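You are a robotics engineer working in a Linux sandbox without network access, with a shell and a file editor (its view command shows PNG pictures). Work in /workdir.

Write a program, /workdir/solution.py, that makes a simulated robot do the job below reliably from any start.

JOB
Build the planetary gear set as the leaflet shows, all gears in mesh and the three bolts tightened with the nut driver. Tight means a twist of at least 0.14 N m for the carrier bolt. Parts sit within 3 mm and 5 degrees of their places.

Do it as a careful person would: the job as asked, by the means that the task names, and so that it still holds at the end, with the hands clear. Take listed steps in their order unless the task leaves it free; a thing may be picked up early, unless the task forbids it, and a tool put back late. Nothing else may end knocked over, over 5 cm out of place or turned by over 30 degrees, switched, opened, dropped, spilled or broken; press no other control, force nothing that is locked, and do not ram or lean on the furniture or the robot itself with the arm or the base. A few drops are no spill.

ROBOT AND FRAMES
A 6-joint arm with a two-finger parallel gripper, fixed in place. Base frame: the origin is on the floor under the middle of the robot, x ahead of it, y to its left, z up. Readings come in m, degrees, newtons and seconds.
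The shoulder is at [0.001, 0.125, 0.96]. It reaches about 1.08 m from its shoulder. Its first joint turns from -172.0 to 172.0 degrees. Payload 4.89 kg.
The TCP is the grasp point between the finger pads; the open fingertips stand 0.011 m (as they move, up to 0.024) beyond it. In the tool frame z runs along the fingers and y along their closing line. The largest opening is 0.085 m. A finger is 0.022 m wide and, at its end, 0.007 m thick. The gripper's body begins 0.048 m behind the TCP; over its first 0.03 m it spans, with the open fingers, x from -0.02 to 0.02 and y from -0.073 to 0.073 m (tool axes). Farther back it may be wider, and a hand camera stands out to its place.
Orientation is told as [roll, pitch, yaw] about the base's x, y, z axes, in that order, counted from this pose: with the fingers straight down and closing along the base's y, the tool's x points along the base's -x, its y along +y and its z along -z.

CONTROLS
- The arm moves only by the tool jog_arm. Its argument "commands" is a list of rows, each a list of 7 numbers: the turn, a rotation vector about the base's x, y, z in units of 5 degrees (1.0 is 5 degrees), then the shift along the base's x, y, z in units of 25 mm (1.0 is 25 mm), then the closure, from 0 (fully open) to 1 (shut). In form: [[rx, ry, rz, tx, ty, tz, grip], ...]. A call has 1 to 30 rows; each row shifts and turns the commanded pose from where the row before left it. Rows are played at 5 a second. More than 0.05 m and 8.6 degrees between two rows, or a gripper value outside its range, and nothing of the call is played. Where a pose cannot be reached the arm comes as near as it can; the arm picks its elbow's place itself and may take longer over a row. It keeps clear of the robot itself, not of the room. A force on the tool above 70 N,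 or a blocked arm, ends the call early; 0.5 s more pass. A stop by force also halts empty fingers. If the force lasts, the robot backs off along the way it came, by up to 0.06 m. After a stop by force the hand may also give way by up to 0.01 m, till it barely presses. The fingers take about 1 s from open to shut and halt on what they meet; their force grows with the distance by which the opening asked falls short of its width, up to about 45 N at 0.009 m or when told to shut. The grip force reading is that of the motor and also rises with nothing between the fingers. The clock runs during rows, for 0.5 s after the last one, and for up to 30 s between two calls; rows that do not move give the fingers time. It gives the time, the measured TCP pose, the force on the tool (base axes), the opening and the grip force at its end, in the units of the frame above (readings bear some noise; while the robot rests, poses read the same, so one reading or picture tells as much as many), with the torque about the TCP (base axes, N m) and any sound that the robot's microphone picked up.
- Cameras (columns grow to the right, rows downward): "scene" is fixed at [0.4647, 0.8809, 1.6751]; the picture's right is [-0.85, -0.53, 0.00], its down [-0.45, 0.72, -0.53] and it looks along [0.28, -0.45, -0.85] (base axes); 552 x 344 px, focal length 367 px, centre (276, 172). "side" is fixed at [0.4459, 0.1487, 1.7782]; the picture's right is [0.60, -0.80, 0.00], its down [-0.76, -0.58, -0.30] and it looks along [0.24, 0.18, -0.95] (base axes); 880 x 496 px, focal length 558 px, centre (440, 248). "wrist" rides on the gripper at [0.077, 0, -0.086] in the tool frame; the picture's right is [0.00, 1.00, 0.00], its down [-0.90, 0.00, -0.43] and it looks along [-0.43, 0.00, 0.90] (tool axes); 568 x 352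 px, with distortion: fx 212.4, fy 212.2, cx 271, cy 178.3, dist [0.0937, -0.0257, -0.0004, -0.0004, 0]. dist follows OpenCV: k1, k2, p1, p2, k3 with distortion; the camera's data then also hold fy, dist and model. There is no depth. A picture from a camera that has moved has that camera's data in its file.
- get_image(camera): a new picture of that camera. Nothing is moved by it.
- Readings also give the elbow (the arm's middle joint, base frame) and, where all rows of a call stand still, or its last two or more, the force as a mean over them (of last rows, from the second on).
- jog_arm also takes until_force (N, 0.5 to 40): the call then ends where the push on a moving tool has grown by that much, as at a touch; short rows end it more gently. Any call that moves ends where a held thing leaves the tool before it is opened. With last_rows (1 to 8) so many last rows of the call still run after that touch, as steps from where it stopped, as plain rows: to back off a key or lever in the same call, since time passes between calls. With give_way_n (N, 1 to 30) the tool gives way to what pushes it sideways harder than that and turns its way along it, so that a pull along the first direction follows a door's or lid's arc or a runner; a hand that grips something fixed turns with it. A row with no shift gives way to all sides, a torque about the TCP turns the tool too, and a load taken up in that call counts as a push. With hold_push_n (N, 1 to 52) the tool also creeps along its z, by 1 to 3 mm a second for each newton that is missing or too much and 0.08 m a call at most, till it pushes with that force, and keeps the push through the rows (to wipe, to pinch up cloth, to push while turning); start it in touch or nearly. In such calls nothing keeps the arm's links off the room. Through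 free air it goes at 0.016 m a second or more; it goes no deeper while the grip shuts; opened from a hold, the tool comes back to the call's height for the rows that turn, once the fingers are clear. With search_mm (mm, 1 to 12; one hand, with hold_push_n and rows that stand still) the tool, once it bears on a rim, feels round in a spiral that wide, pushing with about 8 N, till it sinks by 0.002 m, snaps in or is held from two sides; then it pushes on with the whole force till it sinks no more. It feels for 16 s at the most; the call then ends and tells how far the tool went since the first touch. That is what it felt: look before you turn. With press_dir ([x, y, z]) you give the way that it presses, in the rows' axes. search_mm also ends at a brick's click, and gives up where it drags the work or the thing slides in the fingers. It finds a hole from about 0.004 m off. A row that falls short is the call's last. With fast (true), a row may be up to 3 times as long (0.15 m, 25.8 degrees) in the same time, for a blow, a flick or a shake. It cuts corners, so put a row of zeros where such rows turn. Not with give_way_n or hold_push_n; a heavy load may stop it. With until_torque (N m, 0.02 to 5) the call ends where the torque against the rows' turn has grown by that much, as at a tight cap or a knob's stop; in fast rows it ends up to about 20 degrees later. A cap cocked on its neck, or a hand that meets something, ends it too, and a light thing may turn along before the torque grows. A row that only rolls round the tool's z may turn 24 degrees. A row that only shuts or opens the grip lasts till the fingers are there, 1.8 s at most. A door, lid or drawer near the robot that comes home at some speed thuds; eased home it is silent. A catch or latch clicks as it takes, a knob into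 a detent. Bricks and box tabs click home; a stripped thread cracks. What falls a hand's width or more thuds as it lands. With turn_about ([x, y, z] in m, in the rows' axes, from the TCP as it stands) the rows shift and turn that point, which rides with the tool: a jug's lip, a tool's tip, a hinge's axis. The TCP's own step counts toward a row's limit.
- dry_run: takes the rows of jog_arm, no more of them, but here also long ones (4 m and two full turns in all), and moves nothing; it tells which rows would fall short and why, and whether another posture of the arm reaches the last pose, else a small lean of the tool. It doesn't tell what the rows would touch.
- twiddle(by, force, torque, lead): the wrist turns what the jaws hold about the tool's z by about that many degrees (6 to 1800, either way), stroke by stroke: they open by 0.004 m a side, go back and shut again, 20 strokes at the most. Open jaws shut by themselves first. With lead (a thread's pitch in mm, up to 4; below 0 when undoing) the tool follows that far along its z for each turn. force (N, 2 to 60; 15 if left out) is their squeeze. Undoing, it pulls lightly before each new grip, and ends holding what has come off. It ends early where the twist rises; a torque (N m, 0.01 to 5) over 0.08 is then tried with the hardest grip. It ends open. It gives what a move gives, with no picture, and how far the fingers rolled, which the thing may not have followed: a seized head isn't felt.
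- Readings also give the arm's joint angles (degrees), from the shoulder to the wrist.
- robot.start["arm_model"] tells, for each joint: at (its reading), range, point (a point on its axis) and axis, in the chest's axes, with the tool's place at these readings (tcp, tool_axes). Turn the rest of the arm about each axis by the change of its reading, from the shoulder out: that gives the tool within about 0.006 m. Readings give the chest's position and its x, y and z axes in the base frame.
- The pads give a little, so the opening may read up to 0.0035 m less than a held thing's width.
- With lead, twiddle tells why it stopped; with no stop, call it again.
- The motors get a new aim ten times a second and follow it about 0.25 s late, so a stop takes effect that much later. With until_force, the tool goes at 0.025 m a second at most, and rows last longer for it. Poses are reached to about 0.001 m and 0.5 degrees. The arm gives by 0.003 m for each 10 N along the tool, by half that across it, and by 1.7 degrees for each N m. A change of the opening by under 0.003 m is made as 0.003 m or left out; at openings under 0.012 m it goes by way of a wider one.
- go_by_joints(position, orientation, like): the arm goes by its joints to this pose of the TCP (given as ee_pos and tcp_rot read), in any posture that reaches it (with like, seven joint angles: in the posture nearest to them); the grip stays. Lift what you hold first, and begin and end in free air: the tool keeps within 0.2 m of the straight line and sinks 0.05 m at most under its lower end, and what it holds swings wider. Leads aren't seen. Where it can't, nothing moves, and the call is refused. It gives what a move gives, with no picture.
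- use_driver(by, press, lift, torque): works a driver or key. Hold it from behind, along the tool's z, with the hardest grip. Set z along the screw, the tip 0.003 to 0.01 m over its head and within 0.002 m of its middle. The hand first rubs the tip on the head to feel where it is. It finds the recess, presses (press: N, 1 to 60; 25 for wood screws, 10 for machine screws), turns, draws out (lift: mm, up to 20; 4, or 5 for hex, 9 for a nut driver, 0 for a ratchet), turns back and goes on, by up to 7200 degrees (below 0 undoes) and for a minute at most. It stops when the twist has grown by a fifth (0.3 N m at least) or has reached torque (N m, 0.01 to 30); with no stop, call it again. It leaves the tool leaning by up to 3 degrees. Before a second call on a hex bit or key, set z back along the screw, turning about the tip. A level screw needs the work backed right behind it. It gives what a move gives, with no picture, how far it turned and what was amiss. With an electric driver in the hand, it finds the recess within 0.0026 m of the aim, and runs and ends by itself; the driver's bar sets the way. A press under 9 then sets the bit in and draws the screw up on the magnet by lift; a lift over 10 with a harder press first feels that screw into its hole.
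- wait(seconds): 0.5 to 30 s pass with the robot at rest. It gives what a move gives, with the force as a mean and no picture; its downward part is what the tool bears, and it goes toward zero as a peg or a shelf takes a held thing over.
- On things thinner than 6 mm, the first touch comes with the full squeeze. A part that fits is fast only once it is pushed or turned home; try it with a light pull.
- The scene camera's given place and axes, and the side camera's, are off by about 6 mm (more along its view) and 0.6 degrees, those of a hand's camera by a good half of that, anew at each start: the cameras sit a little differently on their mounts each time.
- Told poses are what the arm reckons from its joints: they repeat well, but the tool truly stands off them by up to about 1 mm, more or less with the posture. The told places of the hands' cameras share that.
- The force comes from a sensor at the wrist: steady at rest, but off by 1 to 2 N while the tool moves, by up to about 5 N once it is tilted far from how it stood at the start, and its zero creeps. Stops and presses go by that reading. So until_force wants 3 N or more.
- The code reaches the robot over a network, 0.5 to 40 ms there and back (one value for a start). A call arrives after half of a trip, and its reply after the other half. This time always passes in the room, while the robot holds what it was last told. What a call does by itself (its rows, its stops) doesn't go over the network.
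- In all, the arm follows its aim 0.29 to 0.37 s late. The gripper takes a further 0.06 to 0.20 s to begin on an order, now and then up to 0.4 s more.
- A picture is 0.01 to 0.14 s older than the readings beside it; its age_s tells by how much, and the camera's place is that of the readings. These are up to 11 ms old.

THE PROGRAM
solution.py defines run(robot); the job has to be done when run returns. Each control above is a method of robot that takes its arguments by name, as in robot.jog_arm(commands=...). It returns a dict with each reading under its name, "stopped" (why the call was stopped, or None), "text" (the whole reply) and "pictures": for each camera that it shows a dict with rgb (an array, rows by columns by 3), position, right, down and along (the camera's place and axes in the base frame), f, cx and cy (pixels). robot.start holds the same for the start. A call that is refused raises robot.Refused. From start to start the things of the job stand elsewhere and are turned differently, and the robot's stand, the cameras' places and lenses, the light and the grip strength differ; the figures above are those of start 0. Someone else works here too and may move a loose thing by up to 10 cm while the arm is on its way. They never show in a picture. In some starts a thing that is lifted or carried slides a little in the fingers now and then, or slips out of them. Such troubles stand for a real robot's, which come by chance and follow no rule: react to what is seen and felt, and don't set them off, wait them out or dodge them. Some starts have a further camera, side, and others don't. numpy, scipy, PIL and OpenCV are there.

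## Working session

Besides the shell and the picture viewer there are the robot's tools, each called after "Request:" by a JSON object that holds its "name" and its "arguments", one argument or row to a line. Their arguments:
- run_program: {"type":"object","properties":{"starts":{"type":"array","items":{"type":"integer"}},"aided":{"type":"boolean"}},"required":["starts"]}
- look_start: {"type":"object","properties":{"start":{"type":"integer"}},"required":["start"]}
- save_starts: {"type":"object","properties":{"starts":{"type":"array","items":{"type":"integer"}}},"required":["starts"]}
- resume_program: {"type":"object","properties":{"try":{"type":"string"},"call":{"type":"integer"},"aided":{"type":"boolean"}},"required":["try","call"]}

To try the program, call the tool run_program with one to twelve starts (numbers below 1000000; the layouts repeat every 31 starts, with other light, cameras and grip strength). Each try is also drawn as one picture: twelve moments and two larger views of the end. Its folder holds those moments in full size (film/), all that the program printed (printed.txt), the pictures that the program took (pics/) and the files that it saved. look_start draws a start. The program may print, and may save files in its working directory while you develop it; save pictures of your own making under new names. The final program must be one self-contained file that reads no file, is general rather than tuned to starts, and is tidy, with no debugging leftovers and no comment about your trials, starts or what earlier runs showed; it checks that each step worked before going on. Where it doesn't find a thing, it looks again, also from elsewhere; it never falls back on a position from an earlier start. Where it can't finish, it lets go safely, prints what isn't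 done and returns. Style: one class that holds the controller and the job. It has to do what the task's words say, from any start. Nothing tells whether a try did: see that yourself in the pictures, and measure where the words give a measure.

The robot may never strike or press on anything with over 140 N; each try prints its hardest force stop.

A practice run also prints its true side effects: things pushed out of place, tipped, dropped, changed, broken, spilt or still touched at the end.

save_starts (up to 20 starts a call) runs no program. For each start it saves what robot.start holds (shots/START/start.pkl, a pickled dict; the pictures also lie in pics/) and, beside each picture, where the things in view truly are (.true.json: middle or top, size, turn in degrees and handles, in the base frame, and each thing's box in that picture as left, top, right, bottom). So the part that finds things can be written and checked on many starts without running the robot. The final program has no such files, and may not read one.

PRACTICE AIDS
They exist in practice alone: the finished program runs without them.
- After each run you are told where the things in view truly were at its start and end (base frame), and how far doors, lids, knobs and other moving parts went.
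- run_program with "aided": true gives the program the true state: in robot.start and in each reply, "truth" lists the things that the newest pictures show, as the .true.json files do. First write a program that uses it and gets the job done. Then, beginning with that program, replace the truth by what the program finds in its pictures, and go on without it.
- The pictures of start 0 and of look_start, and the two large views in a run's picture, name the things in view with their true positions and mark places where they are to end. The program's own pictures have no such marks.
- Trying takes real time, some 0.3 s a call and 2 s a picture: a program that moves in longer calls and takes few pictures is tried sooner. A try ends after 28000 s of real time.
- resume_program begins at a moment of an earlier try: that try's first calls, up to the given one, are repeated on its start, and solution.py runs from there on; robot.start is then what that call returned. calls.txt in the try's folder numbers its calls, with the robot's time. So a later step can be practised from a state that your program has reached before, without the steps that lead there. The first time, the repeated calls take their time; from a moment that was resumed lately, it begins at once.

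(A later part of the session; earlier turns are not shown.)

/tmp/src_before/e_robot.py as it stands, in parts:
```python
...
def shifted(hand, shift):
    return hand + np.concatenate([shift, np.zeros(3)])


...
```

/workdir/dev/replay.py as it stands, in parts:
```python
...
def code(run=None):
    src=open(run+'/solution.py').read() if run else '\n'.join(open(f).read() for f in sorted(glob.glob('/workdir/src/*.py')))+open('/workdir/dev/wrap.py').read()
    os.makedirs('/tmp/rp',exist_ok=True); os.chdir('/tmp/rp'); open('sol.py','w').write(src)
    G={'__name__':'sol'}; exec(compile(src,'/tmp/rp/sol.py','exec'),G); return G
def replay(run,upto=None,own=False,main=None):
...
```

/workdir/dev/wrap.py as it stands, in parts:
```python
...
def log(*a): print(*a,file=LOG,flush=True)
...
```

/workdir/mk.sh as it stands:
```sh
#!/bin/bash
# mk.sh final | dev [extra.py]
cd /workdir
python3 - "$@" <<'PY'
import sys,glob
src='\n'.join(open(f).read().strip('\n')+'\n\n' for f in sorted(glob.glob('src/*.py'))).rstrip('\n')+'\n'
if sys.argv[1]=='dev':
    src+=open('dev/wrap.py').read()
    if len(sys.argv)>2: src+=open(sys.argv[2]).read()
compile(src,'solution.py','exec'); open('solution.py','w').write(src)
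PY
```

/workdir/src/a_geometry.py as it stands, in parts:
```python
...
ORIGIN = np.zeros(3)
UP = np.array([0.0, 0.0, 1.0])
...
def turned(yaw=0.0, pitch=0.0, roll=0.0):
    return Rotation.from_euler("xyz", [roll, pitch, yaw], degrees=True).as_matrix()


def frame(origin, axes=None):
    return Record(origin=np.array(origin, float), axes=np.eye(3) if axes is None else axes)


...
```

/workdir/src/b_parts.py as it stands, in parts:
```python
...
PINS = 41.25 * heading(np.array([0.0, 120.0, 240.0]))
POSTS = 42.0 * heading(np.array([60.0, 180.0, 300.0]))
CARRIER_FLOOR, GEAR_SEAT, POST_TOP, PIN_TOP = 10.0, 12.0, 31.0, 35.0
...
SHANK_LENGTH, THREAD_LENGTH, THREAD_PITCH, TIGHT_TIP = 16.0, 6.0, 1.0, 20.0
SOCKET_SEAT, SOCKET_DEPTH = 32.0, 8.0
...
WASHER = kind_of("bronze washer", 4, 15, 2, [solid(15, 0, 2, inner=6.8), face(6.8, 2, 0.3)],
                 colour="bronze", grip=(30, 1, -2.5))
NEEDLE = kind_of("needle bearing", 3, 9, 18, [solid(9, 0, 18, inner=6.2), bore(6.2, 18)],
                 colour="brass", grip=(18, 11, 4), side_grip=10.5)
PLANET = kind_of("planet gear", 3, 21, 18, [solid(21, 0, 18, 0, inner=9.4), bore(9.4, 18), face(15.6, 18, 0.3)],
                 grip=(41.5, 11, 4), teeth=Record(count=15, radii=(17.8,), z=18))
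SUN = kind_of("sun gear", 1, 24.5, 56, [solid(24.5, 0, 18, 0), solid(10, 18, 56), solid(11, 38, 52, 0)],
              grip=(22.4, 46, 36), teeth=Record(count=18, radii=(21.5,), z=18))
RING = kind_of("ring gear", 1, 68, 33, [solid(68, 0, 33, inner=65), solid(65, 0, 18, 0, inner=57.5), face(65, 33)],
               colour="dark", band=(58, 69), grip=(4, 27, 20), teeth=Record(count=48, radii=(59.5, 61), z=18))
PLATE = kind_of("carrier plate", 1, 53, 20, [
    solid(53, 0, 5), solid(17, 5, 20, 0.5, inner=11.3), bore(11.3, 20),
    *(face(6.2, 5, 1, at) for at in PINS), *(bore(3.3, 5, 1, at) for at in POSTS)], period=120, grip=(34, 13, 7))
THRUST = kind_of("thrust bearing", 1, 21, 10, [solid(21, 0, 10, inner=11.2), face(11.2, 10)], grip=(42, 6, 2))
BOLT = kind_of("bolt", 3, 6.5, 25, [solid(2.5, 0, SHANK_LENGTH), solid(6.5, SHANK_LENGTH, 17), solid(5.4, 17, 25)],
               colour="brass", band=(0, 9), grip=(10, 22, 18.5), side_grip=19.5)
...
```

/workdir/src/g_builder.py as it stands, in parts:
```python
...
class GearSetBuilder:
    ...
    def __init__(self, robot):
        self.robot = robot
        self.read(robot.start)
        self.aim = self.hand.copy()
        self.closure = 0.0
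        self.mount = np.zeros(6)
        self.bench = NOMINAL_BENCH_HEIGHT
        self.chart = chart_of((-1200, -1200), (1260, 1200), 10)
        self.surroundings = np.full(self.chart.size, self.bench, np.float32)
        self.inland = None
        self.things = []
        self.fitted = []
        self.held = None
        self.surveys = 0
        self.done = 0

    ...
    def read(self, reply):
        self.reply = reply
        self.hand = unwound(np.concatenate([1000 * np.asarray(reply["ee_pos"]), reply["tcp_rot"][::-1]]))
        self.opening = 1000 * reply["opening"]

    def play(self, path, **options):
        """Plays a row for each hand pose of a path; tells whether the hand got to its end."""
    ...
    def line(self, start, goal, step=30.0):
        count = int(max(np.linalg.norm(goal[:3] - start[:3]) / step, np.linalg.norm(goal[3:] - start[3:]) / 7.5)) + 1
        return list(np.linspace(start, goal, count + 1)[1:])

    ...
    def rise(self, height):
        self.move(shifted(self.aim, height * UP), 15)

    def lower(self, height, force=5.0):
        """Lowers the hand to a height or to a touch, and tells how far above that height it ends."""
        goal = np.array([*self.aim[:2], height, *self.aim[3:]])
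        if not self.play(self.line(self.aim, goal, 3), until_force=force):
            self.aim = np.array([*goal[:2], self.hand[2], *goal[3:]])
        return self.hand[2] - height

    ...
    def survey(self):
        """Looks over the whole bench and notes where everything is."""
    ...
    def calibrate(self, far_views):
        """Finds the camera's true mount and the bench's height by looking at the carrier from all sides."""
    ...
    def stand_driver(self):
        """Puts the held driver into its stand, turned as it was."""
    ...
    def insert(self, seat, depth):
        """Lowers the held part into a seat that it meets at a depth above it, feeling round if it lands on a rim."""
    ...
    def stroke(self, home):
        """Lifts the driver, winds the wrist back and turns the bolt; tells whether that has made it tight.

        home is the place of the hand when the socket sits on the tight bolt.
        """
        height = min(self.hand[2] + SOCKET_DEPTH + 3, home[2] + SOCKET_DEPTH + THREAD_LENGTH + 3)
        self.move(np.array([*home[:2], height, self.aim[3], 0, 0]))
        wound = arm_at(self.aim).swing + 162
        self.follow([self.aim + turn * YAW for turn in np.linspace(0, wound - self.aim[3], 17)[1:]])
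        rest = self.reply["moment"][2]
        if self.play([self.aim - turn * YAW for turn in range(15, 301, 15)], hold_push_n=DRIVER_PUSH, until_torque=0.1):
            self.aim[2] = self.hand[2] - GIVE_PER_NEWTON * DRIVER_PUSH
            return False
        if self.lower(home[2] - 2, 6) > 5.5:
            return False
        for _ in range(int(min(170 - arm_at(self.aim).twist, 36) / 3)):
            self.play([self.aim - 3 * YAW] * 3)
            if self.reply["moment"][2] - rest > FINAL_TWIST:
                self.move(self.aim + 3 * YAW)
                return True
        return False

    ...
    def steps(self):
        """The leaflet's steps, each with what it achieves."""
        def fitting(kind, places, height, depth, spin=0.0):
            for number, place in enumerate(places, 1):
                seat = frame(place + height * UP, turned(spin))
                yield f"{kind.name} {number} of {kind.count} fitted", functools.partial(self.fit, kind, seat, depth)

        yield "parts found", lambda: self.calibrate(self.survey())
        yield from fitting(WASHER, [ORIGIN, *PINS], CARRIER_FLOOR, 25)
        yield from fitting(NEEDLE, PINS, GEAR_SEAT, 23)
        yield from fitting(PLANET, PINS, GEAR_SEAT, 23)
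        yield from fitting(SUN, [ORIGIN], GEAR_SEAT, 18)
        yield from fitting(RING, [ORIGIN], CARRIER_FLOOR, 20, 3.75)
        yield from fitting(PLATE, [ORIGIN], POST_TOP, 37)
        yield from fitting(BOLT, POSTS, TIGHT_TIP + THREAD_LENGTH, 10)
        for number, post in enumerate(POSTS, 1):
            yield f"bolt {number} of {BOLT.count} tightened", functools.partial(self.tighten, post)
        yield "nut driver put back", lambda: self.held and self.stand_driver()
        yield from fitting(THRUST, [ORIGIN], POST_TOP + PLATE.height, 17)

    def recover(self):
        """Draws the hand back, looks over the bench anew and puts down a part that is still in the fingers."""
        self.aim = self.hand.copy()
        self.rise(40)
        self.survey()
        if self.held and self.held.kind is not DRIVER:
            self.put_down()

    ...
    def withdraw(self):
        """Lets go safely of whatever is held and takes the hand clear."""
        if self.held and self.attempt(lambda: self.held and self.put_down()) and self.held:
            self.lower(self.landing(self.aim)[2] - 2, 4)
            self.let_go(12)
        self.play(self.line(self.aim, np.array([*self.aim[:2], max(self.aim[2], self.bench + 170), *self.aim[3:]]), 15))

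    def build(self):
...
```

```bash
cd /workdir && python3 - <<'EOF'
def sub(f,a,b,n=1):
    s=open(f).read(); assert s.count(a)>=1,(f,a); open(f,'w').write(s.replace(a,b) if n==0 else s.replace(a,b,n))
f='src/g_builder.py'
sub(f,'''        def fitting(kind, places, height, depth, spin=0.0):
            for number, place in enumerate(places, 1):
''','''        def fitting(kind, places, height, depths, spin=0.0):
            for number, (place, depth) in enumerate(np.broadcast(range(len(places)), depths), 1):
''')
s=open(f).read()
a=s.index('        def fitting('); b=s.index('    def recover(self):')
s=s[:a]+'''        def fitting(kind, places, height, depth, spin=0.0):
            for place in places:
                seat = frame(place + height * UP, turned(spin))
                yield f"fit a {kind.name}", functools.partial(self.fit, kind, seat, depth)

        yield "find the parts", lambda: self.calibrate(self.survey())
        yield from fitting(WASHER, [ORIGIN], CARRIER_FLOOR, 15)
        yield from fitting(WASHER, PINS, CARRIER_FLOOR, 25)
        yield from fitting(NEEDLE, PINS, GEAR_SEAT, 23)
        yield from fitting(PLANET, PINS, GEAR_SEAT, 23)
        yield from fitting(SUN, [ORIGIN], GEAR_SEAT, 18)
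        yield from fitting(RING, [ORIGIN], CARRIER_FLOOR, 20, 3.75)
        yield from fitting(PLATE, [ORIGIN], POST_TOP, 37)
        yield from fitting(BOLT, POSTS, TIGHT_TIP + THREAD_LENGTH, 10)
        for post in POSTS:
            yield "tighten a bolt", functools.partial(self.tighten, post)
        yield "put the nut driver back", lambda: self.held and self.stand_driver()
        yield from fitting(THRUST, [ORIGIN], POST_TOP + PLATE.height, 17)

    def back_off(self):
        """Takes the hand straight up, as far as it goes, to where it is clear of all parts."""
        self.aim = self.hand.copy()
        self.play(self.line(self.aim, shifted(self.aim, max(self.bench + 170 - self.aim[2], 0) * UP), 15))

'''+s[b:]
s=s.replace('''        self.aim = self.hand.copy()
        self.rise(40)
        self.survey()''','''        self.back_off()
        self.survey()''')
s=s.replace('''        self.play(self.line(self.aim, np.array([*self.aim[:2], max(self.aim[2], self.bench + 170), *self.aim[3:]]), 15))
''','''        self.back_off()
''')
s=s.replace('range(15, 301, 15)','range(10, 301, 10)')
s=s.replace('''        if self.lower(home[2] - 2, 6) > 5.5:
            return False
''','''        self.lower(self.hand[2] - SOCKET_DEPTH, 6)
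''')
open(f,'w').write(s)
EOF
./mk.sh dev; cat > /tmp/t2.py <<'EOF'
import sys; sys.path.insert(0,'/workdir/dev')
from replay import *
G,d=replay('012')
print(open('/tmp/rp/log.txt').read()[-1500:])
import subprocess; print(subprocess.getoutput("grep STOCK /tmp/rp/log.txt; grep SITS /tmp/rp/log.txt"))
EOF
time python3 /tmp/t2.py
```

```text
DIVERGED at 35 get_image jog_arm
.86 [744 467 750] L0; ring gear 0.82 [713  69 756] L0; carrier 0.73 [783 262 757] L0; nut driver 0.78 [ 772 -103  793] L0; driver's stand 0.40 [ 774 -102  753] L0; thrust bearing 0.90 [500 187 745] L0; planet gear 0.85 [593 -68 749] L0; planet gear 0.84 [496 293 749] L0; planet gear 0.74 [ 517 -142  749] L0; sun gear 0.59 [484 574 767] L0; bronze washer 0.85 [618 552 759] L0; bronze washer 0.84 [618 504 759] L0; bronze washer 0.84 [618 456 759] L0; bronze washer 0.82 [618 408 759] L0; needle bearing 0.82 [510 498 749] L0; needle bearing 0.77 [558 331 748] L0; needle bearing 0.75 [468 443 748] L0; bolt 0.60 [618 243 752] L180; bolt 0.39 [699 654 745] L91; bolt 0.39 [778 621 745] L94; bolt 0.23 [693 931 745] L91
CALIBRATED [ 0.95 -0.27  0.59  0.02  0.02  0.13] 739.7532013438731
CK 27
   #28 jog 1  t=63 [767.  274.1 829.3] [139.7  19.9  -0.2] F [-0.1, -1.5, 0.2] M [0.2, 0.01, 0.01] op 50.4 0.0    
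   #29 jog 17  t=68 [657.5 451.5 833.5] [48.1  0.2  0.1] F [-0.2, -0.9, -0.6] M [0.13, -0.04, -0.01] op 50.4 0.2    
   #31 jog 6  t=70 [617.1 407.4 823.5] [48.1  0.2  0.1] F [-0.1, -0.1, 0.0] M [0.01, -0.02, 0.0] op 50.4 0.0    
MEASURE #32 bronze washer 0.87 [618.15 408.54 758.75] moved [ 0.19  0.19 -0.09] lean 0.0 spin 0.0 TRUE d=[ 0.15  0.54 -0.25] tilt 0 
   #33 jog 1  t=71 [617.1 407.4 823.5] [48.1  0.2  0.1] F [-0.4, -0.3, 0.0] M [0.05, -0.07, 0.0] op 42.4 0.0    
   #34 jog 17  t=73 [617.1 407.4 823.5] [72.2 -0.2 -0.2] F [0.0, -0.3, -0.1] M [0.05, -0.01, -0.01] op 42.4 0.0    

STOCK #15 7 views; wooden block 0.72 [591 480 754] L0; ring gear 0.82 [713  68 757] L0; carrier plate 0.76 [745 466 750] L0; carrier 0.71 [783 262 758] L0; nut driver 0.78 [ 772 -104  793] L0; driver's stand 0.40 [ 774 -103  753] L0; thrust bearing 0.90 [501 186 745] L0; planet gear 0.85 [593 -69 749] L0; planet gear 0.85 [496 293 749] L0; planet gear 0.75 [ 517 -143  749] L0; sun gear 0.60 [485 574 768] L0; bronze washer 0.86 [619 552 760] L0; bronze washer 0.85 [619 504 760] L0; bronze washer 0.83 [618 456 759] L0; bronze washer 0.81 [618 408 760] L0; needle bearing 0.77 [559 330 749] L0; needle bearing 0.76 [469 443 749] L0; needle bearing 0.75 [511 498 750] L0; bolt 0.60 [618 242 753] L180; bolt 0.41 [779 620 746] L92; needle bearing 0.38 [698 651 749] L88; bolt 0.21 [698 932 746] L90
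STOCK #27 7 views; wooden block 0.85 [591 480 753] L0; carrier plate 0.86 [744 467 750] L0; ring gear 0.82 [713  69 756] L0; carrier 0.73 [783 262 757] L0; nut driver 0.78 [ 772 -103  793] L0; driver's stand 0.40 [ 774 -102  753] L0; thrust bearing 0.90 [500 187 745] L0; planet gear 0.85 [593 -68 749] L0; planet gear 0.84 [496 293 749] L0; planet gear 0.74 [ 517 -142  749] L0; sun gear 0.59 [484 574 767] L0; bronze washer 0.85 [618 552 759] L0; bronze washer 0.84 [618 504 759] L0; bronze washer 0.84 [618 456 759] L0; bronze washer 0.82 [618 408 759] L0; needle bearing 0.82 [510 498 749] L0; needle bearing 0.77 [558 331 748] L0; needle bearing 0.75 [468 443 748] L0; bolt 0.60 [618 243 752] L180; bolt 0.39 [699 654 745] L91; bolt 0.39 [778 621 745] L94; bolt 0.23 [693 931 745] L91
real	0m13.732s
user	0m13.091s
sys	0m0.674s
```

Request:
{"name": "run_program", "arguments": {
  "starts": [0,1,2,4,5,7,10,13,14,19,21,28],
  "aided": true
}}

```text
start 0: the program ran to its end; ended at 1228 s after 618 calls; force stops 0; side effects: none; picture: runs/023_start0/film.png
truly, at the start (base frame, m): planet carrier middle [0.804, 0.344, 0.757], turned -111.0 degrees; bronze thrust washer middle [0.738, 0.633, 0.759], turned -100.0 degrees; bronze thrust washer middle [0.73, 0.585, 0.759], turned -100.0 degrees; bronze thrust washer middle [0.721, 0.538, 0.759], turned -100.0 degrees; bronze thrust washer middle [0.712, 0.491, 0.759], turned -100.0 degrees; needle bearing middle [0.572, 0.698, 0.749], turned 82.0 degrees; planet gear middle [0.546, 0.06, 0.749], turned 40.0 degrees; needle bearing middle [0.771, 0.722, 0.749], turned 52.0 degrees; planet gear middle [0.682, 0.162, 0.749], turned 177.0 degrees; needle bearing middle [0.646, 0.334, 0.749],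 turned 68.0 degrees; planet gear middle [0.558, -0.008, 0.749], turned -2.0 degrees; sun gear middle [0.612, 0.404, 0.768], turned 177.0 degrees; ring gear middle [0.791, 0.108, 0.756], turned -176.0 degrees; carrier plate middle [0.873, 0.687, 0.75], turned 52.0 degrees; thrust bearing middle [0.646, 0.236, 0.745], turned -107.0 degrees; carrier bolt middle [0.712, 0.806, 0.747], turned 50.0 degrees
truly, at the end (base frame, m): planet carrier middle [0.803, 0.344, 0.757], turned -111.0 degrees; bronze thrust washer middle [0.787, 0.305, 0.751], turned -80.0 degrees; bronze thrust washer middle [0.777, 0.377, 0.751], turned -170.0 degrees; bronze thrust washer middle [0.843, 0.35, 0.751], turned -110.0 degrees; bronze thrust washer middle [0.802, 0.344, 0.751], turned -97.0 degrees; needle bearing middle [0.776, 0.376, 0.761], turned 71.0 degrees; planet gear middle [0.843, 0.351, 0.761], turned 81.0 degrees; needle bearing middle [0.788, 0.306, 0.761], turned 44.0 degrees; planet gear middle [0.787, 0.306, 0.761], turned 176.0 degrees; needle bearing middle [0.843, 0.351, 0.761], turned 112.0 degrees; planet gear middle [0.777, 0.377, 0.761], turned 8.0 degrees; sun gear middle [0.803, 0.344, 0.78], turned 169.0 degrees; ring gear middle [0.802, 0.345, 0.766], turned 166.0 degrees; carrier plate middle [0.803, 0.345, 0.781], turned 9.0 degrees; thrust bearing middle [0.803, 0.344, 0.796], turned -103.0 degrees; carrier bolt middle [0.829, 0.311, 0.773], turned 171.0 degrees
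The gear set is built and its bolts are tight.

start 1: the program ran to its end; ended at 1631 s after 839 calls; force stops 0; side effects: none; picture: runs/023_start1/film.png
truly, at the start (base frame, m): planet carrier middle [0.68, 0.369, 0.757], turned -82.0 degrees; bronze thrust washer middle [0.668, 0.652, 0.759], turned -90.0 degrees; bronze thrust washer middle [0.668, 0.604, 0.759], turned -90.0 degrees; bronze thrust washer middle [0.668, 0.556, 0.759], turned -90.0 degrees; bronze thrust washer middle [0.668, 0.508, 0.759], turned -90.0 degrees; needle bearing middle [0.859, 0.46, 0.749], turned 10.0 degrees; planet gear middle [0.538, 0.217, 0.749], turned 134.0 degrees; needle bearing middle [0.881, 0.603, 0.749], turned 169.0 degrees; planet gear middle [0.551, 0.125, 0.749], turned -77.0 degrees; needle bearing middle [0.622, 0.252, 0.749], turned 137.0 degrees; planet gear middle [0.638, 0.198, 0.749], turned 170.0 degrees; sun gear middle [0.54, 0.553, 0.768], turned 19.0 degrees; ring gear middle [0.751, 0.162, 0.756], turned -89.0 degrees; carrier plate middle [0.783, 0.597, 0.75], turned 15.0 degrees; thrust bearing middle [0.801, -0.017, 0.745], turned -142.0 degrees; carrier bolt middle [0.557, 0.417, 0.747], turned 88.0 degrees
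truly, at the end (base frame, m): planet carrier middle [0.68, 0.369, 0.757], turned -82.0 degrees; bronze thrust washer middle [0.685, 0.328, 0.751], turned -22.0 degrees; bronze thrust washer middle [0.641, 0.384, 0.751], turned -133.0 degrees; bronze thrust washer middle [0.712, 0.394, 0.751], turned -72.0 degrees; bronze thrust washer middle [0.68, 0.369, 0.751], turned -132.0 degrees; needle bearing middle [0.641, 0.384, 0.761], turned -7.0 degrees; planet gear middle [0.641, 0.384, 0.761], turned 87.0 degrees; needle bearing middle [0.685, 0.328, 0.761], turned 136.0 degrees; planet gear middle [0.712, 0.394, 0.761], turned -59.0 degrees; needle bearing middle [0.712, 0.394, 0.761], turned 80.0 degrees; planet gear middle [0.686, 0.328, 0.761], turned 132.0 degrees; sun gear middle [0.68, 0.369, 0.78], turned -2.0 degrees; ring gear middle [0.679, 0.368, 0.766], turned -45.0 degrees; carrier plate middle [0.68, 0.368, 0.781], turned 38.0 degrees; thrust bearing middle [0.68, 0.368, 0.796], turned -124.0 degrees; carrier bolt middle [0.674, 0.41, 0.773], turned -101.0 degrees
The gear set is built and its bolts are tight.

start 2: the program ran to its end; ended at 790 s after 454 calls; force stops 0; side effects: none; picture: runs/023_start2/film.png
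truly, at the start (base frame, m): planet carrier middle [0.67, 0.254, 0.757], turned 95.0 degrees; bronze thrust washer middle [0.698, 0.538, 0.759], turned -95.0 degrees; bronze thrust washer middle [0.694, 0.49, 0.759], turned -95.0 degrees; bronze thrust washer middle [0.69, 0.442, 0.759], turned -95.0 degrees; bronze thrust washer middle [0.685, 0.394, 0.759], turned -95.0 degrees; needle bearing middle [0.545, 0.499, 0.749], turned -78.0 degrees; planet gear middle [0.567, 0.115, 0.749], turned -10.0 degrees; needle bearing middle [0.581, 0.645, 0.749], turned -39.0 degrees; planet gear middle [0.866, 0.22, 0.749], turned -179.0 degrees; needle bearing middle [0.537, 0.254, 0.749], turned 140.0 degrees; planet gear middle [0.576, -0.145, 0.749], turned 84.0 degrees; sun gear middle [0.828, 0.333, 0.768], turned -174.0 degrees; ring gear middle [0.789, 0.036, 0.756], turned -25.0 degrees; carrier plate middle [0.83, 0.549, 0.75], turned -80.0 degrees; thrust bearing middle [0.626, 0.021, 0.745], turned 116.0 degrees; carrier bolt middle [0.535, 0.395, 0.747], turned -141.0 degrees
truly, at the end (base frame, m): planet carrier middle [0.623, 0.299, 0.757], turned 122.0 degrees; bronze thrust washer middle [0.665, 0.3, 0.751], turned -66.0 degrees; bronze thrust washer middle [0.605, 0.263, 0.751], turned -87.0 degrees; bronze thrust washer middle [0.602, 0.334, 0.751], turned -38.0 degrees; bronze thrust washer middle [0.624, 0.299, 0.751], turned -97.0 degrees; needle bearing middle [0.604, 0.263, 0.761], turned -84.0 degrees; planet gear middle [0.603, 0.335, 0.761], turned -23.0 degrees; needle bearing middle [0.665, 0.301, 0.761], turned -51.0 degrees; planet gear middle [0.664, 0.301, 0.761], turned 176.0 degrees; needle bearing middle [0.602, 0.334, 0.761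], turned 126.0 degrees; planet gear middle [0.604, 0.263, 0.761], turned 99.0 degrees; sun gear middle [0.624, 0.299, 0.78], turned -140.0 degrees; ring gear middle [0.753, 0.247, 0.756], turned 7.0 degrees; carrier plate middle [0.83, 0.549, 0.75], turned -80.0 degrees; thrust bearing middle [0.626, 0.021, 0.745], turned 116.0 degrees; carrier bolt middle [0.535, 0.395, 0.747], turned -141.0 degrees
Stopped because the ring gear slipped out of the fingers. Not done: fit a ring gear; fit a carrier plate; fit a bolt; fit a bolt; fit a bolt; tighten a bolt; tighten a bolt; tighten a bolt; put the nut driver back; fit a thrust bearing.

start 4: the program ran to its end; ended at 887 s after 506 calls; force stops 0; side effects: none; picture: runs/023_start4/film.png
truly, at the start (base frame, m): planet carrier middle [0.693, 0.433, 0.757], turned -86.0 degrees; bronze thrust washer middle [0.621, 0.706, 0.759], turned -93.0 degrees; bronze thrust washer middle [0.618, 0.658, 0.759], turned -93.0 degrees; bronze thrust washer middle [0.616, 0.61, 0.759], turned -93.0 degrees; bronze thrust washer middle [0.613, 0.562, 0.759], turned -93.0 degrees; needle bearing middle [0.58, 0.657, 0.758], turned -104.0 degrees; planet gear middle [0.652, -0.076, 0.749], turned 46.0 degrees; needle bearing middle [0.51, 0.63, 0.749], turned -94.0 degrees; planet gear middle [0.629, 0.209, 0.749], turned -39.0 degrees; needle bearing middle [0.61, 0.826, 0.749], turned 1.0 degrees; planet gear middle [0.549, 0.123, 0.749], turned -137.0 degrees; sun gear middle [0.506, 0.384, 0.768], turned 81.0 degrees; ring gear middle [0.745, 0.216, 0.756], turned -178.0 degrees; carrier plate middle [0.751, 0.766, 0.75], turned 72.0 degrees; thrust bearing middle [0.561, 0.285, 0.745], turned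 -3.0 degrees; carrier bolt middle [0.82, 0.49, 0.747], turned 168.0 degrees
truly, at the end (base frame, m): planet carrier middle [0.624, 0.426, 0.757], turned -80.0 degrees; bronze thrust washer middle [0.631, 0.385, 0.751], turned -58.0 degrees; bronze thrust washer middle [0.585, 0.44, 0.751], turned -135.0 degrees; bronze thrust washer middle [0.655, 0.453, 0.751], turned -78.0 degrees; bronze thrust washer middle [0.624, 0.425, 0.751], turned -74.0 degrees; needle bearing middle [0.63, 0.385, 0.761], turned -72.0 degrees; planet gear middle [0.584, 0.44, 0.761], turned 84.0 degrees; needle bearing middle [0.656, 0.452, 0.761], turned 157.0 degrees; planet gear middle [0.63, 0.384, 0.761], turned -82.0 degrees; needle bearing middle [0.584, 0.44, 0.761], turned -38.0 degrees; planet gear middle [0.656, 0.453, 0.761], turned -177.0 degrees; sun gear middle [0.623, 0.426, 0.78], turned 82.0 degrees; ring gear middle [0.707, 0.424, 0.775], turned -150.0 degrees; carrier plate middle [0.751, 0.766, 0.75], turned 72.0 degrees; thrust bearing middle [0.561, 0.285, 0.745], turned -3.0 degrees; carrier bolt middle [0.82, 0.49, 0.747], turned 168.0 degrees
attempt(wrapped(step))
  File "solution.py", line 1446, in attempt
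    self.recover()
    ~~~~~~~~~~~~^^
  File "solution.py", line 1563, in g
    if s.troubles>MAXT: raise SystemError('too many troubles')
                        ^^^^^^^^^^^^^^^^^^^^^^^^^^^^^^^^^^^^^^
SystemError: too many troubles

start 5: the program ran to its end; ended at 1208 s after 598 calls; force stops 0; side effects: none; picture: runs/023_start5/film.png
truly, at the start (base frame, m): planet carrier middle [0.649, 0.415, 0.757], turned -88.0 degrees; bronze thrust washer middle [0.613, 0.684, 0.759], turned -91.0 degrees; bronze thrust washer middle [0.612, 0.636, 0.759], turned -91.0 degrees; bronze thrust washer middle [0.611, 0.588, 0.759], turned -91.0 degrees; bronze thrust washer middle [0.609, 0.54, 0.759], turned -91.0 degrees; needle bearing middle [0.496, 0.593, 0.749], turned 44.0 degrees; planet gear middle [0.568, 0.15, 0.749], turned 83.0 degrees; needle bearing middle [0.679, 0.633, 0.749], turned -18.0 degrees; planet gear middle [0.557, 0.278, 0.749], turned 117.0 degrees; needle bearing middle [0.516, 0.451, 0.749], turned -139.0 degrees; planet gear middle [0.48, 0.308, 0.749], turned -134.0 degrees; sun gear middle [0.818, 0.492, 0.768], turned -168.0 degrees; ring gear middle [0.748, 0.23, 0.756], turned -117.0 degrees; carrier plate middle [0.741, 0.747, 0.75], turned -129.0 degrees; thrust bearing middle [0.488, 0.025, 0.745], turned -139.0 degrees; carrier bolt middle [0.547, 0.358, 0.747], turned -98.0 degrees
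truly, at the end (base frame, m): planet carrier middle [0.65, 0.415, 0.757], turned -88.0 degrees; bronze thrust washer middle [0.651, 0.374, 0.751], turned -80.0 degrees; bronze thrust washer middle [0.613, 0.435, 0.751], turned -141.0 degrees; bronze thrust washer middle [0.685, 0.437, 0.751], turned -82.0 degrees; bronze thrust washer middle [0.65, 0.415, 0.751], turned -81.0 degrees; needle bearing middle [0.613, 0.435, 0.761], turned 21.0 degrees; planet gear middle [0.613, 0.435, 0.761], turned 104.0 degrees; needle bearing middle [0.651, 0.374, 0.761], turned 9.0 degrees; planet gear middle [0.651, 0.374, 0.761], turned 176.0 degrees; needle bearing middle [0.684, 0.437, 0.761], turned -135.0 degrees; planet gear middle [0.685, 0.437, 0.761], turned -137.0 degrees; sun gear middle [0.649, 0.416, 0.78], turned -168.0 degrees; ring gear middle [0.649, 0.415, 0.766], turned -126.0 degrees; carrier plate middle [0.65, 0.415, 0.781], turned -89.0 degrees; thrust bearing middle [0.649, 0.415, 0.796], turned -88.0 degrees; carrier bolt middle [0.648, 0.457, 0.773], turned -101.0 degrees
The gear set is built and its bolts are tight.

start 7: the program ran to its end; ended at 610 s after 360 calls; force stops 0; side effects: none; picture: runs/023_start7/film.png
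truly, at the start (base frame, m): planet carrier middle [0.668, 0.349, 0.757], turned -99.0 degrees; bronze thrust washer middle [0.63, 0.657, 0.759], turned -100.0 degrees; bronze thrust washer middle [0.622, 0.61, 0.759], turned -100.0 degrees; bronze thrust washer middle [0.613, 0.563, 0.759], turned -100.0 degrees; bronze thrust washer middle [0.605, 0.515, 0.759], turned -100.0 degrees; needle bearing middle [0.551, 0.314, 0.749], turned -70.0 degrees; planet gear middle [0.522, 0.042, 0.749], turned 119.0 degrees; needle bearing middle [0.476, 0.498, 0.749], turned -6.0 degrees; planet gear middle [0.487, 0.14, 0.749], turned 104.0 degrees; needle bearing middle [0.472, 0.325, 0.749], turned -26.0 degrees; planet gear middle [0.495, 0.268, 0.749], turned -16.0 degrees; sun gear middle [0.802, 0.469, 0.768], turned -130.0 degrees; ring gear middle [0.703, 0.114, 0.756], turned -88.0 degrees; carrier plate middle [0.794, 0.625, 0.75], turned -79.0 degrees; thrust bearing middle [0.562, 0.173, 0.745], turned 167.0 degrees; carrier bolt middle [0.522, 0.437, 0.747], turned 27.0 degrees
truly, at the end (base frame, m): planet carrier middle [0.627, 0.412, 0.757], turned -84.0 degrees; bronze thrust washer middle [0.632, 0.371, 0.751], turned -54.0 degrees; bronze thrust washer middle [0.589, 0.429, 0.751], turned -144.0 degrees; bronze thrust washer middle [0.66, 0.436, 0.751], turned -148.0 degrees; bronze thrust washer middle [0.627, 0.412, 0.751], turned -148.0 degrees; needle bearing middle [0.589, 0.429, 0.761], turned -65.0 degrees; planet gear middle [0.589, 0.429, 0.761], turned -106.0 degrees; needle bearing middle [0.631, 0.371, 0.761], turned -9.0 degrees; planet gear middle [0.661, 0.437, 0.761], turned 157.0 degrees; needle bearing middle [0.661, 0.437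, 0.761], turned -53.0 degrees; planet gear middle [0.631, 0.371, 0.761], turned -36.0 degrees; sun gear middle [0.627, 0.412, 0.78], turned -105.0 degrees; ring gear middle [0.669, 0.343, 0.772], turned -73.0 degrees; carrier plate middle [0.794, 0.625, 0.75], turned -79.0 degrees; thrust bearing middle [0.562, 0.173, 0.745], turned 167.0 degrees; carrier bolt middle [0.522, 0.437, 0.747], turned 27.0 degrees
Stopped because the ring gear is not where it was seen. Not done: fit a ring gear; fit a carrier plate; fit a bolt; fit a bolt; fit a bolt; tighten a bolt; tighten a bolt; tighten a bolt; put the nut driver back; fit a thrust bearing.

start 10: the program ran to its end; ended at 827 s after 477 calls; force stops 1, the hardest at 94 N; side effects: none; picture: runs/023_start10/film.png
truly, at the start (base frame, m): planet carrier middle [0.831, 0.316, 0.757], turned 1.0 degrees; bronze thrust washer middle [0.642, 0.663, 0.759], turned -83.0 degrees; bronze thrust washer middle [0.647, 0.615, 0.759], turned -83.0 degrees; bronze thrust washer middle [0.653, 0.568, 0.759], turned -83.0 degrees; bronze thrust washer middle [0.659, 0.52, 0.759], turned -83.0 degrees; needle bearing middle [0.875, 0.503, 0.749], turned 145.0 degrees; planet gear middle [0.626, -0.014, 0.749], turned -76.0 degrees; needle bearing middle [0.532, 0.367, 0.749], turned 119.0 degrees; planet gear middle [0.6, 0.234, 0.749], turned 112.0 degrees; needle bearing middle [0.551, 0.53, 0.749], turned -83.0 degrees; planet gear middle [0.557, -0.005, 0.749], turned 32.0 degrees; sun gear middle [0.587, 0.367, 0.768], turned 86.0 degrees; ring gear middle [0.726, 0.125, 0.756], turned 15.0 degrees; carrier plate middle [0.837, 0.607, 0.75], turned 116.0 degrees; thrust bearing middle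 [0.52, 0.293, 0.745], turned 106.0 degrees; carrier bolt middle [0.726, 0.387, 0.747], turned 118.0 degrees
truly, at the end (base frame, m): planet carrier middle [0.831, 0.317, 0.757], turned 1.0 degrees; bronze thrust washer middle [0.811, 0.282, 0.751], turned -96.0 degrees; bronze thrust washer middle [0.81, 0.352, 0.751], turned -53.0 degrees; bronze thrust washer middle [0.872, 0.318, 0.751], turned -114.0 degrees; bronze thrust washer middle [0.831, 0.318, 0.751], turned -114.0 degrees; needle bearing middle [0.811, 0.282, 0.761], turned 139.0 degrees; planet gear middle [0.81, 0.352, 0.761], turned -65.0 degrees; needle bearing middle [0.872, 0.318, 0.761], turned 126.0 degrees; planet gear middle [0.811, 0.282, 0.761], turned 145.0 degrees; needle bearing middle [0.81, 0.352, 0.761], turned 172.0 degrees; planet gear middle [0.872, 0.317, 0.761], turned 95.0 degrees; sun gear middle [0.831, 0.318, 0.78], turned 79.0 degrees; ring gear middle [0.83, 0.315, 0.766], turned -13.0 degrees; carrier plate middle [0.837, 0.607, 0.75], turned 116.0 degrees; thrust bearing middle [0.52, 0.293, 0.745], turned 106.0 degrees; carrier bolt middle [0.726, 0.387, 0.747], turned 118.0 degrees
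Stopped because the arm was stopped on its way. Not done: fit a ring gear; fit a carrier plate; fit a bolt; fit a bolt; fit a bolt; tighten a bolt; tighten a bolt; tighten a bolt; put the nut driver back; fit a thrust bearing.

start 13: the program ran to its end; ended at 635 s after 366 calls; force stops 0; side effects: none; picture: runs/023_start13/film.png
truly, at the start (base frame, m): planet carrier middle [0.848, 0.143, 0.757], turned -169.0 degrees; bronze thrust washer middle [0.71, 0.409, 0.759], turned -88.0 degrees; bronze thrust washer middle [0.712, 0.361, 0.759], turned -88.0 degrees; bronze thrust washer middle [0.713, 0.313, 0.759], turned -88.0 degrees; bronze thrust washer middle [0.715, 0.265, 0.759], turned -88.0 degrees; needle bearing middle [0.814, 0.404, 0.749], turned -49.0 degrees; planet gear middle [0.658, 0.002, 0.749], turned -101.0 degrees; needle bearing middle [0.574, 0.236, 0.749], turned 113.0 degrees; planet gear middle [0.603, -0.126, 0.749], turned -137.0 degrees; needle bearing middle [0.589, 0.289, 0.749], turned -43.0 degrees; planet gear middle [0.626, -0.34, 0.749], turned 8.0 degrees; sun gear middle [0.766, -0.013, 0.768], turned 55.0 degrees; ring gear middle [0.833, -0.148, 0.756], turned -85.0 degrees; carrier plate middle [0.9, 0.306, 0.75], turned -80.0 degrees; thrust bearing middle [0.731, -0.298, 0.745], turned -112.0 degrees; carrier bolt middle [0.872, 0.401, 0.747], turned 33.0 degrees
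truly, at the end (base frame, m): planet carrier middle [0.847, 0.142, 0.757], turned -169.0 degrees; bronze thrust washer middle [0.874, 0.111, 0.751], turned -146.0 degrees; bronze thrust washer middle [0.806, 0.134, 0.751], turned -165.0 degrees; bronze thrust washer middle [0.86, 0.181, 0.751], turned -105.0 degrees; bronze thrust washer middle [0.846, 0.142, 0.751], turned -165.0 degrees; needle bearing middle [0.874, 0.111, 0.761], turned -97.0 degrees; planet gear middle [0.807, 0.135, 0.761], turned -25.0 degrees; needle bearing middle [0.86, 0.181, 0.761], turned 136.0 degrees; planet gear middle [0.86, 0.181, 0.761], turned -167.0 degrees; needle bearing middle [0.806, 0.134, 0.761], turned -37.0 degrees; planet gear middle [0.873, 0.111, 0.761], turned 44.0 degrees; sun gear middle [0.847, 0.142, 0.78], turned 71.0 degrees; ring gear middle [0.869, 0.162, 0.776], turned -46.0 degrees; carrier plate middle [0.9, 0.306, 0.75], turned -80.0 degrees; thrust bearing middle [0.731, -0.298, 0.745], turned -112.0 degrees; carrier bolt middle [0.872, 0.401, 0.747], turned 33.0 degrees
Stopped because no loose ring gear is in sight. Not done: fit a ring gear; fit a carrier plate; fit a bolt; fit a bolt; fit a bolt; tighten a bolt; tighten a bolt; tighten a bolt; put the nut driver back; fit a thrust bearing.

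start 14: the program ran to its end; ended at 711 s after 420 calls; force stops 0; side effects: none; picture: runs/023_start14/film.png
truly, at the start (base frame, m): planet carrier middle [0.674, 0.384, 0.757], turned -2.0 degrees; bronze thrust washer middle [0.618, 0.702, 0.759], turned -90.0 degrees; bronze thrust washer middle [0.618, 0.654, 0.759], turned -90.0 degrees; bronze thrust washer middle [0.618, 0.606, 0.759], turned -90.0 degrees; bronze thrust washer middle [0.618, 0.558, 0.759], turned -90.0 degrees; needle bearing middle [0.551, 0.485, 0.749], turned -81.0 degrees; planet gear middle [0.558, 0.1, 0.749], turned 14.0 degrees; needle bearing middle [0.746, 0.535, 0.749], turned 158.0 degrees; planet gear middle [0.549, -0.013, 0.749], turned -135.0 degrees; needle bearing middle [0.48, 0.585, 0.749], turned -36.0 degrees; planet gear middle [0.517, 0.312, 0.749], turned 3.0 degrees; sun gear middle [0.525, 0.8, 0.768], turned -155.0 degrees; ring gear middle [0.699, 0.175, 0.756], turned -76.0 degrees; carrier plate middle [0.729, 0.725, 0.75], turned 163.0 degrees; thrust bearing middle [0.55, 0.232, 0.745], turned 161.0 degrees; carrier bolt middle [0.51, 0.573, 0.746], turned 4.0 degrees
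truly, at the end (base frame, m): planet carrier middle [0.604, 0.4, 0.757], turned 7.0 degrees; bronze thrust washer middle [0.588, 0.361, 0.751], turned -84.0 degrees; bronze thrust washer middle [0.579, 0.432, 0.751], turned -40.0 degrees; bronze thrust washer middle [0.645, 0.404, 0.751], turned -104.0 degrees; bronze thrust washer middle [0.605, 0.399, 0.751], turned -103.0 degrees; needle bearing middle [0.646, 0.404, 0.761], turned -95.0 degrees; planet gear middle [0.579, 0.433, 0.761], turned 7.0 degrees; needle bearing middle [0.588, 0.361, 0.761], turned 168.0 degrees; planet gear middle [0.646, 0.404, 0.761], turned -66.0 degrees; needle bearing middle [0.579, 0.433, 0.761], turned 2.0 degrees; planet gear middle [0.588, 0.361, 0.761], turned 33.0 degrees; sun gear middle [0.604, 0.4, 0.78], turned -134.0 degrees; ring gear middle [0.68, 0.373, 0.773], turned -86.0 degrees; carrier plate middle [0.729, 0.725, 0.75], turned 163.0 degrees; thrust bearing middle [0.55, 0.232, 0.745], turned 161.0 degrees; carrier bolt middle [0.51, 0.573, 0.746], turned 4.0 degrees
Stopped because no loose ring gear is in sight. Not done: fit a ring gear; fit a carrier plate; fit a bolt; fit a bolt; fit a bolt; tighten a bolt; tighten a bolt; tighten a bolt; put the nut driver back; fit a thrust bearing.

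start 19: the program ran to its end; ended at 785 s after 477 calls; force stops 0; side effects: none; picture: runs/023_start19/film.png
truly, at the start (base frame, m): planet carrier middle [0.582, 0.319, 0.757], turned -15.0 degrees; bronze thrust washer middle [0.678, 0.635, 0.759], turned -88.0 degrees; bronze thrust washer middle [0.68, 0.587, 0.759], turned -88.0 degrees; bronze thrust washer middle [0.681, 0.539, 0.759], turned -88.0 degrees; bronze thrust washer middle [0.682, 0.491, 0.759], turned -88.0 degrees; needle bearing middle [0.741, 0.642, 0.749], turned -112.0 degrees; planet gear middle [0.643, 0.162, 0.749], turned -179.0 degrees; needle bearing middle [0.524, 0.45, 0.749], turned -8.0 degrees; planet gear middle [0.72, 0.365, 0.749], turned 162.0 degrees; needle bearing middle [0.751, 0.486, 0.749], turned -101.0 degrees; planet gear middle [0.595, -0.049, 0.749], turned -87.0 degrees; sun gear middle [0.872, 0.359, 0.768], turned 93.0 degrees; ring gear middle [0.762, 0.131, 0.756], turned 9.0 degrees; carrier plate middle [0.841, 0.59, 0.75], turned 23.0 degrees; thrust bearing middle [0.589, 0.057, 0.745], turned -111.0 degrees; carrier bolt middle [0.535, 0.576, 0.747], turned -124.0 degrees
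truly, at the end (base frame, m): planet carrier middle [0.589, 0.296, 0.757], turned -15.0 degrees; bronze thrust washer middle [0.628, 0.285, 0.751], turned -123.0 degrees; bronze thrust washer middle [0.56, 0.267, 0.751], turned -116.0 degrees; bronze thrust washer middle [0.579, 0.335, 0.751], turned 167.0 degrees; bronze thrust washer middle [0.589, 0.296, 0.751], turned -123.0 degrees; needle bearing middle [0.628, 0.285, 0.761], turned -145.0 degrees; planet gear middle [0.56, 0.267, 0.761], turned 154.0 degrees; needle bearing middle [0.579, 0.336, 0.761], turned -46.0 degrees; planet gear middle [0.628, 0.285, 0.761], turned 78.0 degrees; needle bearing middle [0.56, 0.267, 0.761], turned -112.0 degrees; planet gear middle [0.579, 0.335, 0.761], turned -41.0 degrees; sun gear middle [0.589, 0.296, 0.78], turned 106.0 degrees; ring gear middle [0.587, 0.306, 0.78], turned 22.0 degrees; carrier plate middle [0.841, 0.59, 0.75], turned 23.0 degrees; thrust bearing middle [0.589, 0.057, 0.745], turned -111.0 degrees; carrier bolt middle [0.535, 0.576, 0.747], turned -124.0 degrees
t
    r=super().attempt(wrapped(step))
  File "solution.py", line 1447, in attempt
    step()
    ~~~~^^
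  File "solution.py", line 1563, in g
    if s.troubles>MAXT: raise SystemError('too many troubles')
                        ^^^^^^^^^^^^^^^^^^^^^^^^^^^^^^^^^^^^^^
SystemError: too many troubles

start 21: the program ran to its end; ended at 1669 s after 957 calls; force stops 0; side effects: none; picture: runs/023_start21/film.png
truly, at the start (base frame, m): planet carrier middle [0.588, 0.382, 0.757], turned 178.0 degrees; bronze thrust washer middle [0.596, 0.662, 0.759], turned -91.0 degrees; bronze thrust washer middle [0.595, 0.614, 0.759], turned -91.0 degrees; bronze thrust washer middle [0.595, 0.566, 0.759], turned -91.0 degrees; bronze thrust washer middle [0.594, 0.518, 0.759], turned -91.0 degrees; needle bearing middle [0.598, 0.742, 0.749], turned 40.0 degrees; planet gear middle [0.445, 0.013, 0.749], turned 27.0 degrees; needle bearing middle [0.704, 0.476, 0.749], turned 42.0 degrees; planet gear middle [0.554, 0.113, 0.749], turned -144.0 degrees; needle bearing middle [0.463, 0.628, 0.749], turned 75.0 degrees; planet gear middle [0.484, -0.066, 0.749], turned 76.0 degrees; sun gear middle [0.448, 0.399, 0.768], turned -6.0 degrees; ring gear middle [0.727, 0.181, 0.756], turned 96.0 degrees; carrier plate middle [0.714, 0.709, 0.75], turned 31.0 degrees; thrust bearing middle [0.449, 0.176, 0.745], turned 75.0 degrees; carrier bolt middle [0.416, 0.63, 0.747], turned 63.0 degrees
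truly, at the end (base frame, m): planet carrier middle [0.587, 0.38, 0.757], turned 179.0 degrees; bronze thrust washer middle [0.607, 0.344, 0.751], turned -36.0 degrees; bronze thrust washer middle [0.545, 0.381, 0.751], turned -146.0 degrees; bronze thrust washer middle [0.608, 0.416, 0.751], turned -133.0 degrees; bronze thrust washer middle [0.586, 0.38, 0.751], turned -114.0 degrees; needle bearing middle [0.606, 0.344, 0.761], turned 45.0 degrees; planet gear middle [0.607, 0.415, 0.761], turned 84.0 degrees; needle bearing middle [0.545, 0.381, 0.761], turned 32.0 degrees; planet gear middle [0.606, 0.344, 0.761], turned -132.0 degrees; needle bearing middle [0.608, 0.416, 0.761], turned 75.0 degrees; planet gear middle [0.545, 0.38, 0.761], turned 85.0 degrees; sun gear middle [0.586, 0.38, 0.78], turned -21.0 degrees; ring gear middle [0.587, 0.38, 0.766], turned 157.0 degrees; carrier plate middle [0.587, 0.38, 0.781], turned 59.0 degrees; thrust bearing middle [0.449, 0.176, 0.745], turned 75.0 degrees; carrier bolt middle [0.565, 0.344, 0.773], turned -137.0 degrees
Stopped because the nut driver slipped out of the fingers. Not done: put the nut driver back; fit a thrust bearing.

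start 28: the program ran to its end; ended at 748 s after 437 calls; force stops 0; side effects: none; picture: runs/023_start28/film.png
truly, at the start (base frame, m): planet carrier middle [0.642, 0.323, 0.757], turned -99.0 degrees; bronze thrust washer middle [0.618, 0.652, 0.759], turned -90.0 degrees; bronze thrust washer middle [0.618, 0.604, 0.759], turned -90.0 degrees; bronze thrust washer middle [0.618, 0.556, 0.759], turned -90.0 degrees; bronze thrust washer middle [0.618, 0.508, 0.759], turned -90.0 degrees; needle bearing middle [0.752, 0.73, 0.749], turned 20.0 degrees; planet gear middle [0.546, 0.163, 0.749], turned 139.0 degrees; needle bearing middle [0.5, 0.512, 0.749], turned 165.0 degrees; planet gear middle [0.511, 0.39, 0.749], turned 45.0 degrees; needle bearing middle [0.562, 0.764, 0.749], turned 61.0 degrees; planet gear middle [0.584, 0.055, 0.749], turned 28.0 degrees; sun gear middle [0.481, 0.606, 0.768], turned -170.0 degrees; ring gear middle [0.738, 0.137, 0.756], turned 78.0 degrees; carrier plate middle [0.749, 0.529, 0.75], turned -21.0 degrees; thrust bearing middle [0.543, -0.02, 0.745], turned 69.0 degrees; carrier bolt middle [0.523, 0.623, 0.753], turned 169.0 degrees
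truly, at the end (base frame, m): planet carrier middle [0.575, 0.303, 0.757], turned -96.0 degrees; bronze thrust washer middle [0.571, 0.261, 0.751], turned -67.0 degrees; bronze thrust washer middle [0.541, 0.327, 0.751], turned 180.0 degrees; bronze thrust washer middle [0.612, 0.319, 0.751], turned -86.0 degrees; bronze thrust washer middle [0.575, 0.303, 0.751], turned -85.0 degrees; needle bearing middle [0.541, 0.327, 0.761], turned 19.0 degrees; planet gear middle [0.613, 0.32, 0.761], turned 132.0 degrees; needle bearing middle [0.613, 0.319, 0.761], turned 173.0 degrees; planet gear middle [0.571, 0.261, 0.761], turned 21.0 degrees; needle bearing middle [0.571, 0.261, 0.761], turned 88.0 degrees; planet gear middle [0.541, 0.327, 0.761], turned -29.0 degrees; sun gear middle [0.574, 0.303, 0.78], turned 170.0 degrees; ring gear middle [0.661, 0.311, 0.773], turned 92.0 degrees; carrier plate middle [0.749, 0.529, 0.75], turned -21.0 degrees; thrust bearing middle [0.543, -0.02, 0.745], turned 69.0 degrees; carrier bolt middle [0.523, 0.623, 0.753], turned 169.0 degrees
Stopped because the fingers can't get at the ring gear. Not done: fit a ring gear; fit a carrier plate; fit a bolt; fit a bolt; fit a bolt; tighten a bolt; tighten a bolt; tighten a bolt; put the nut driver back; fit a thrust bearing.
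```

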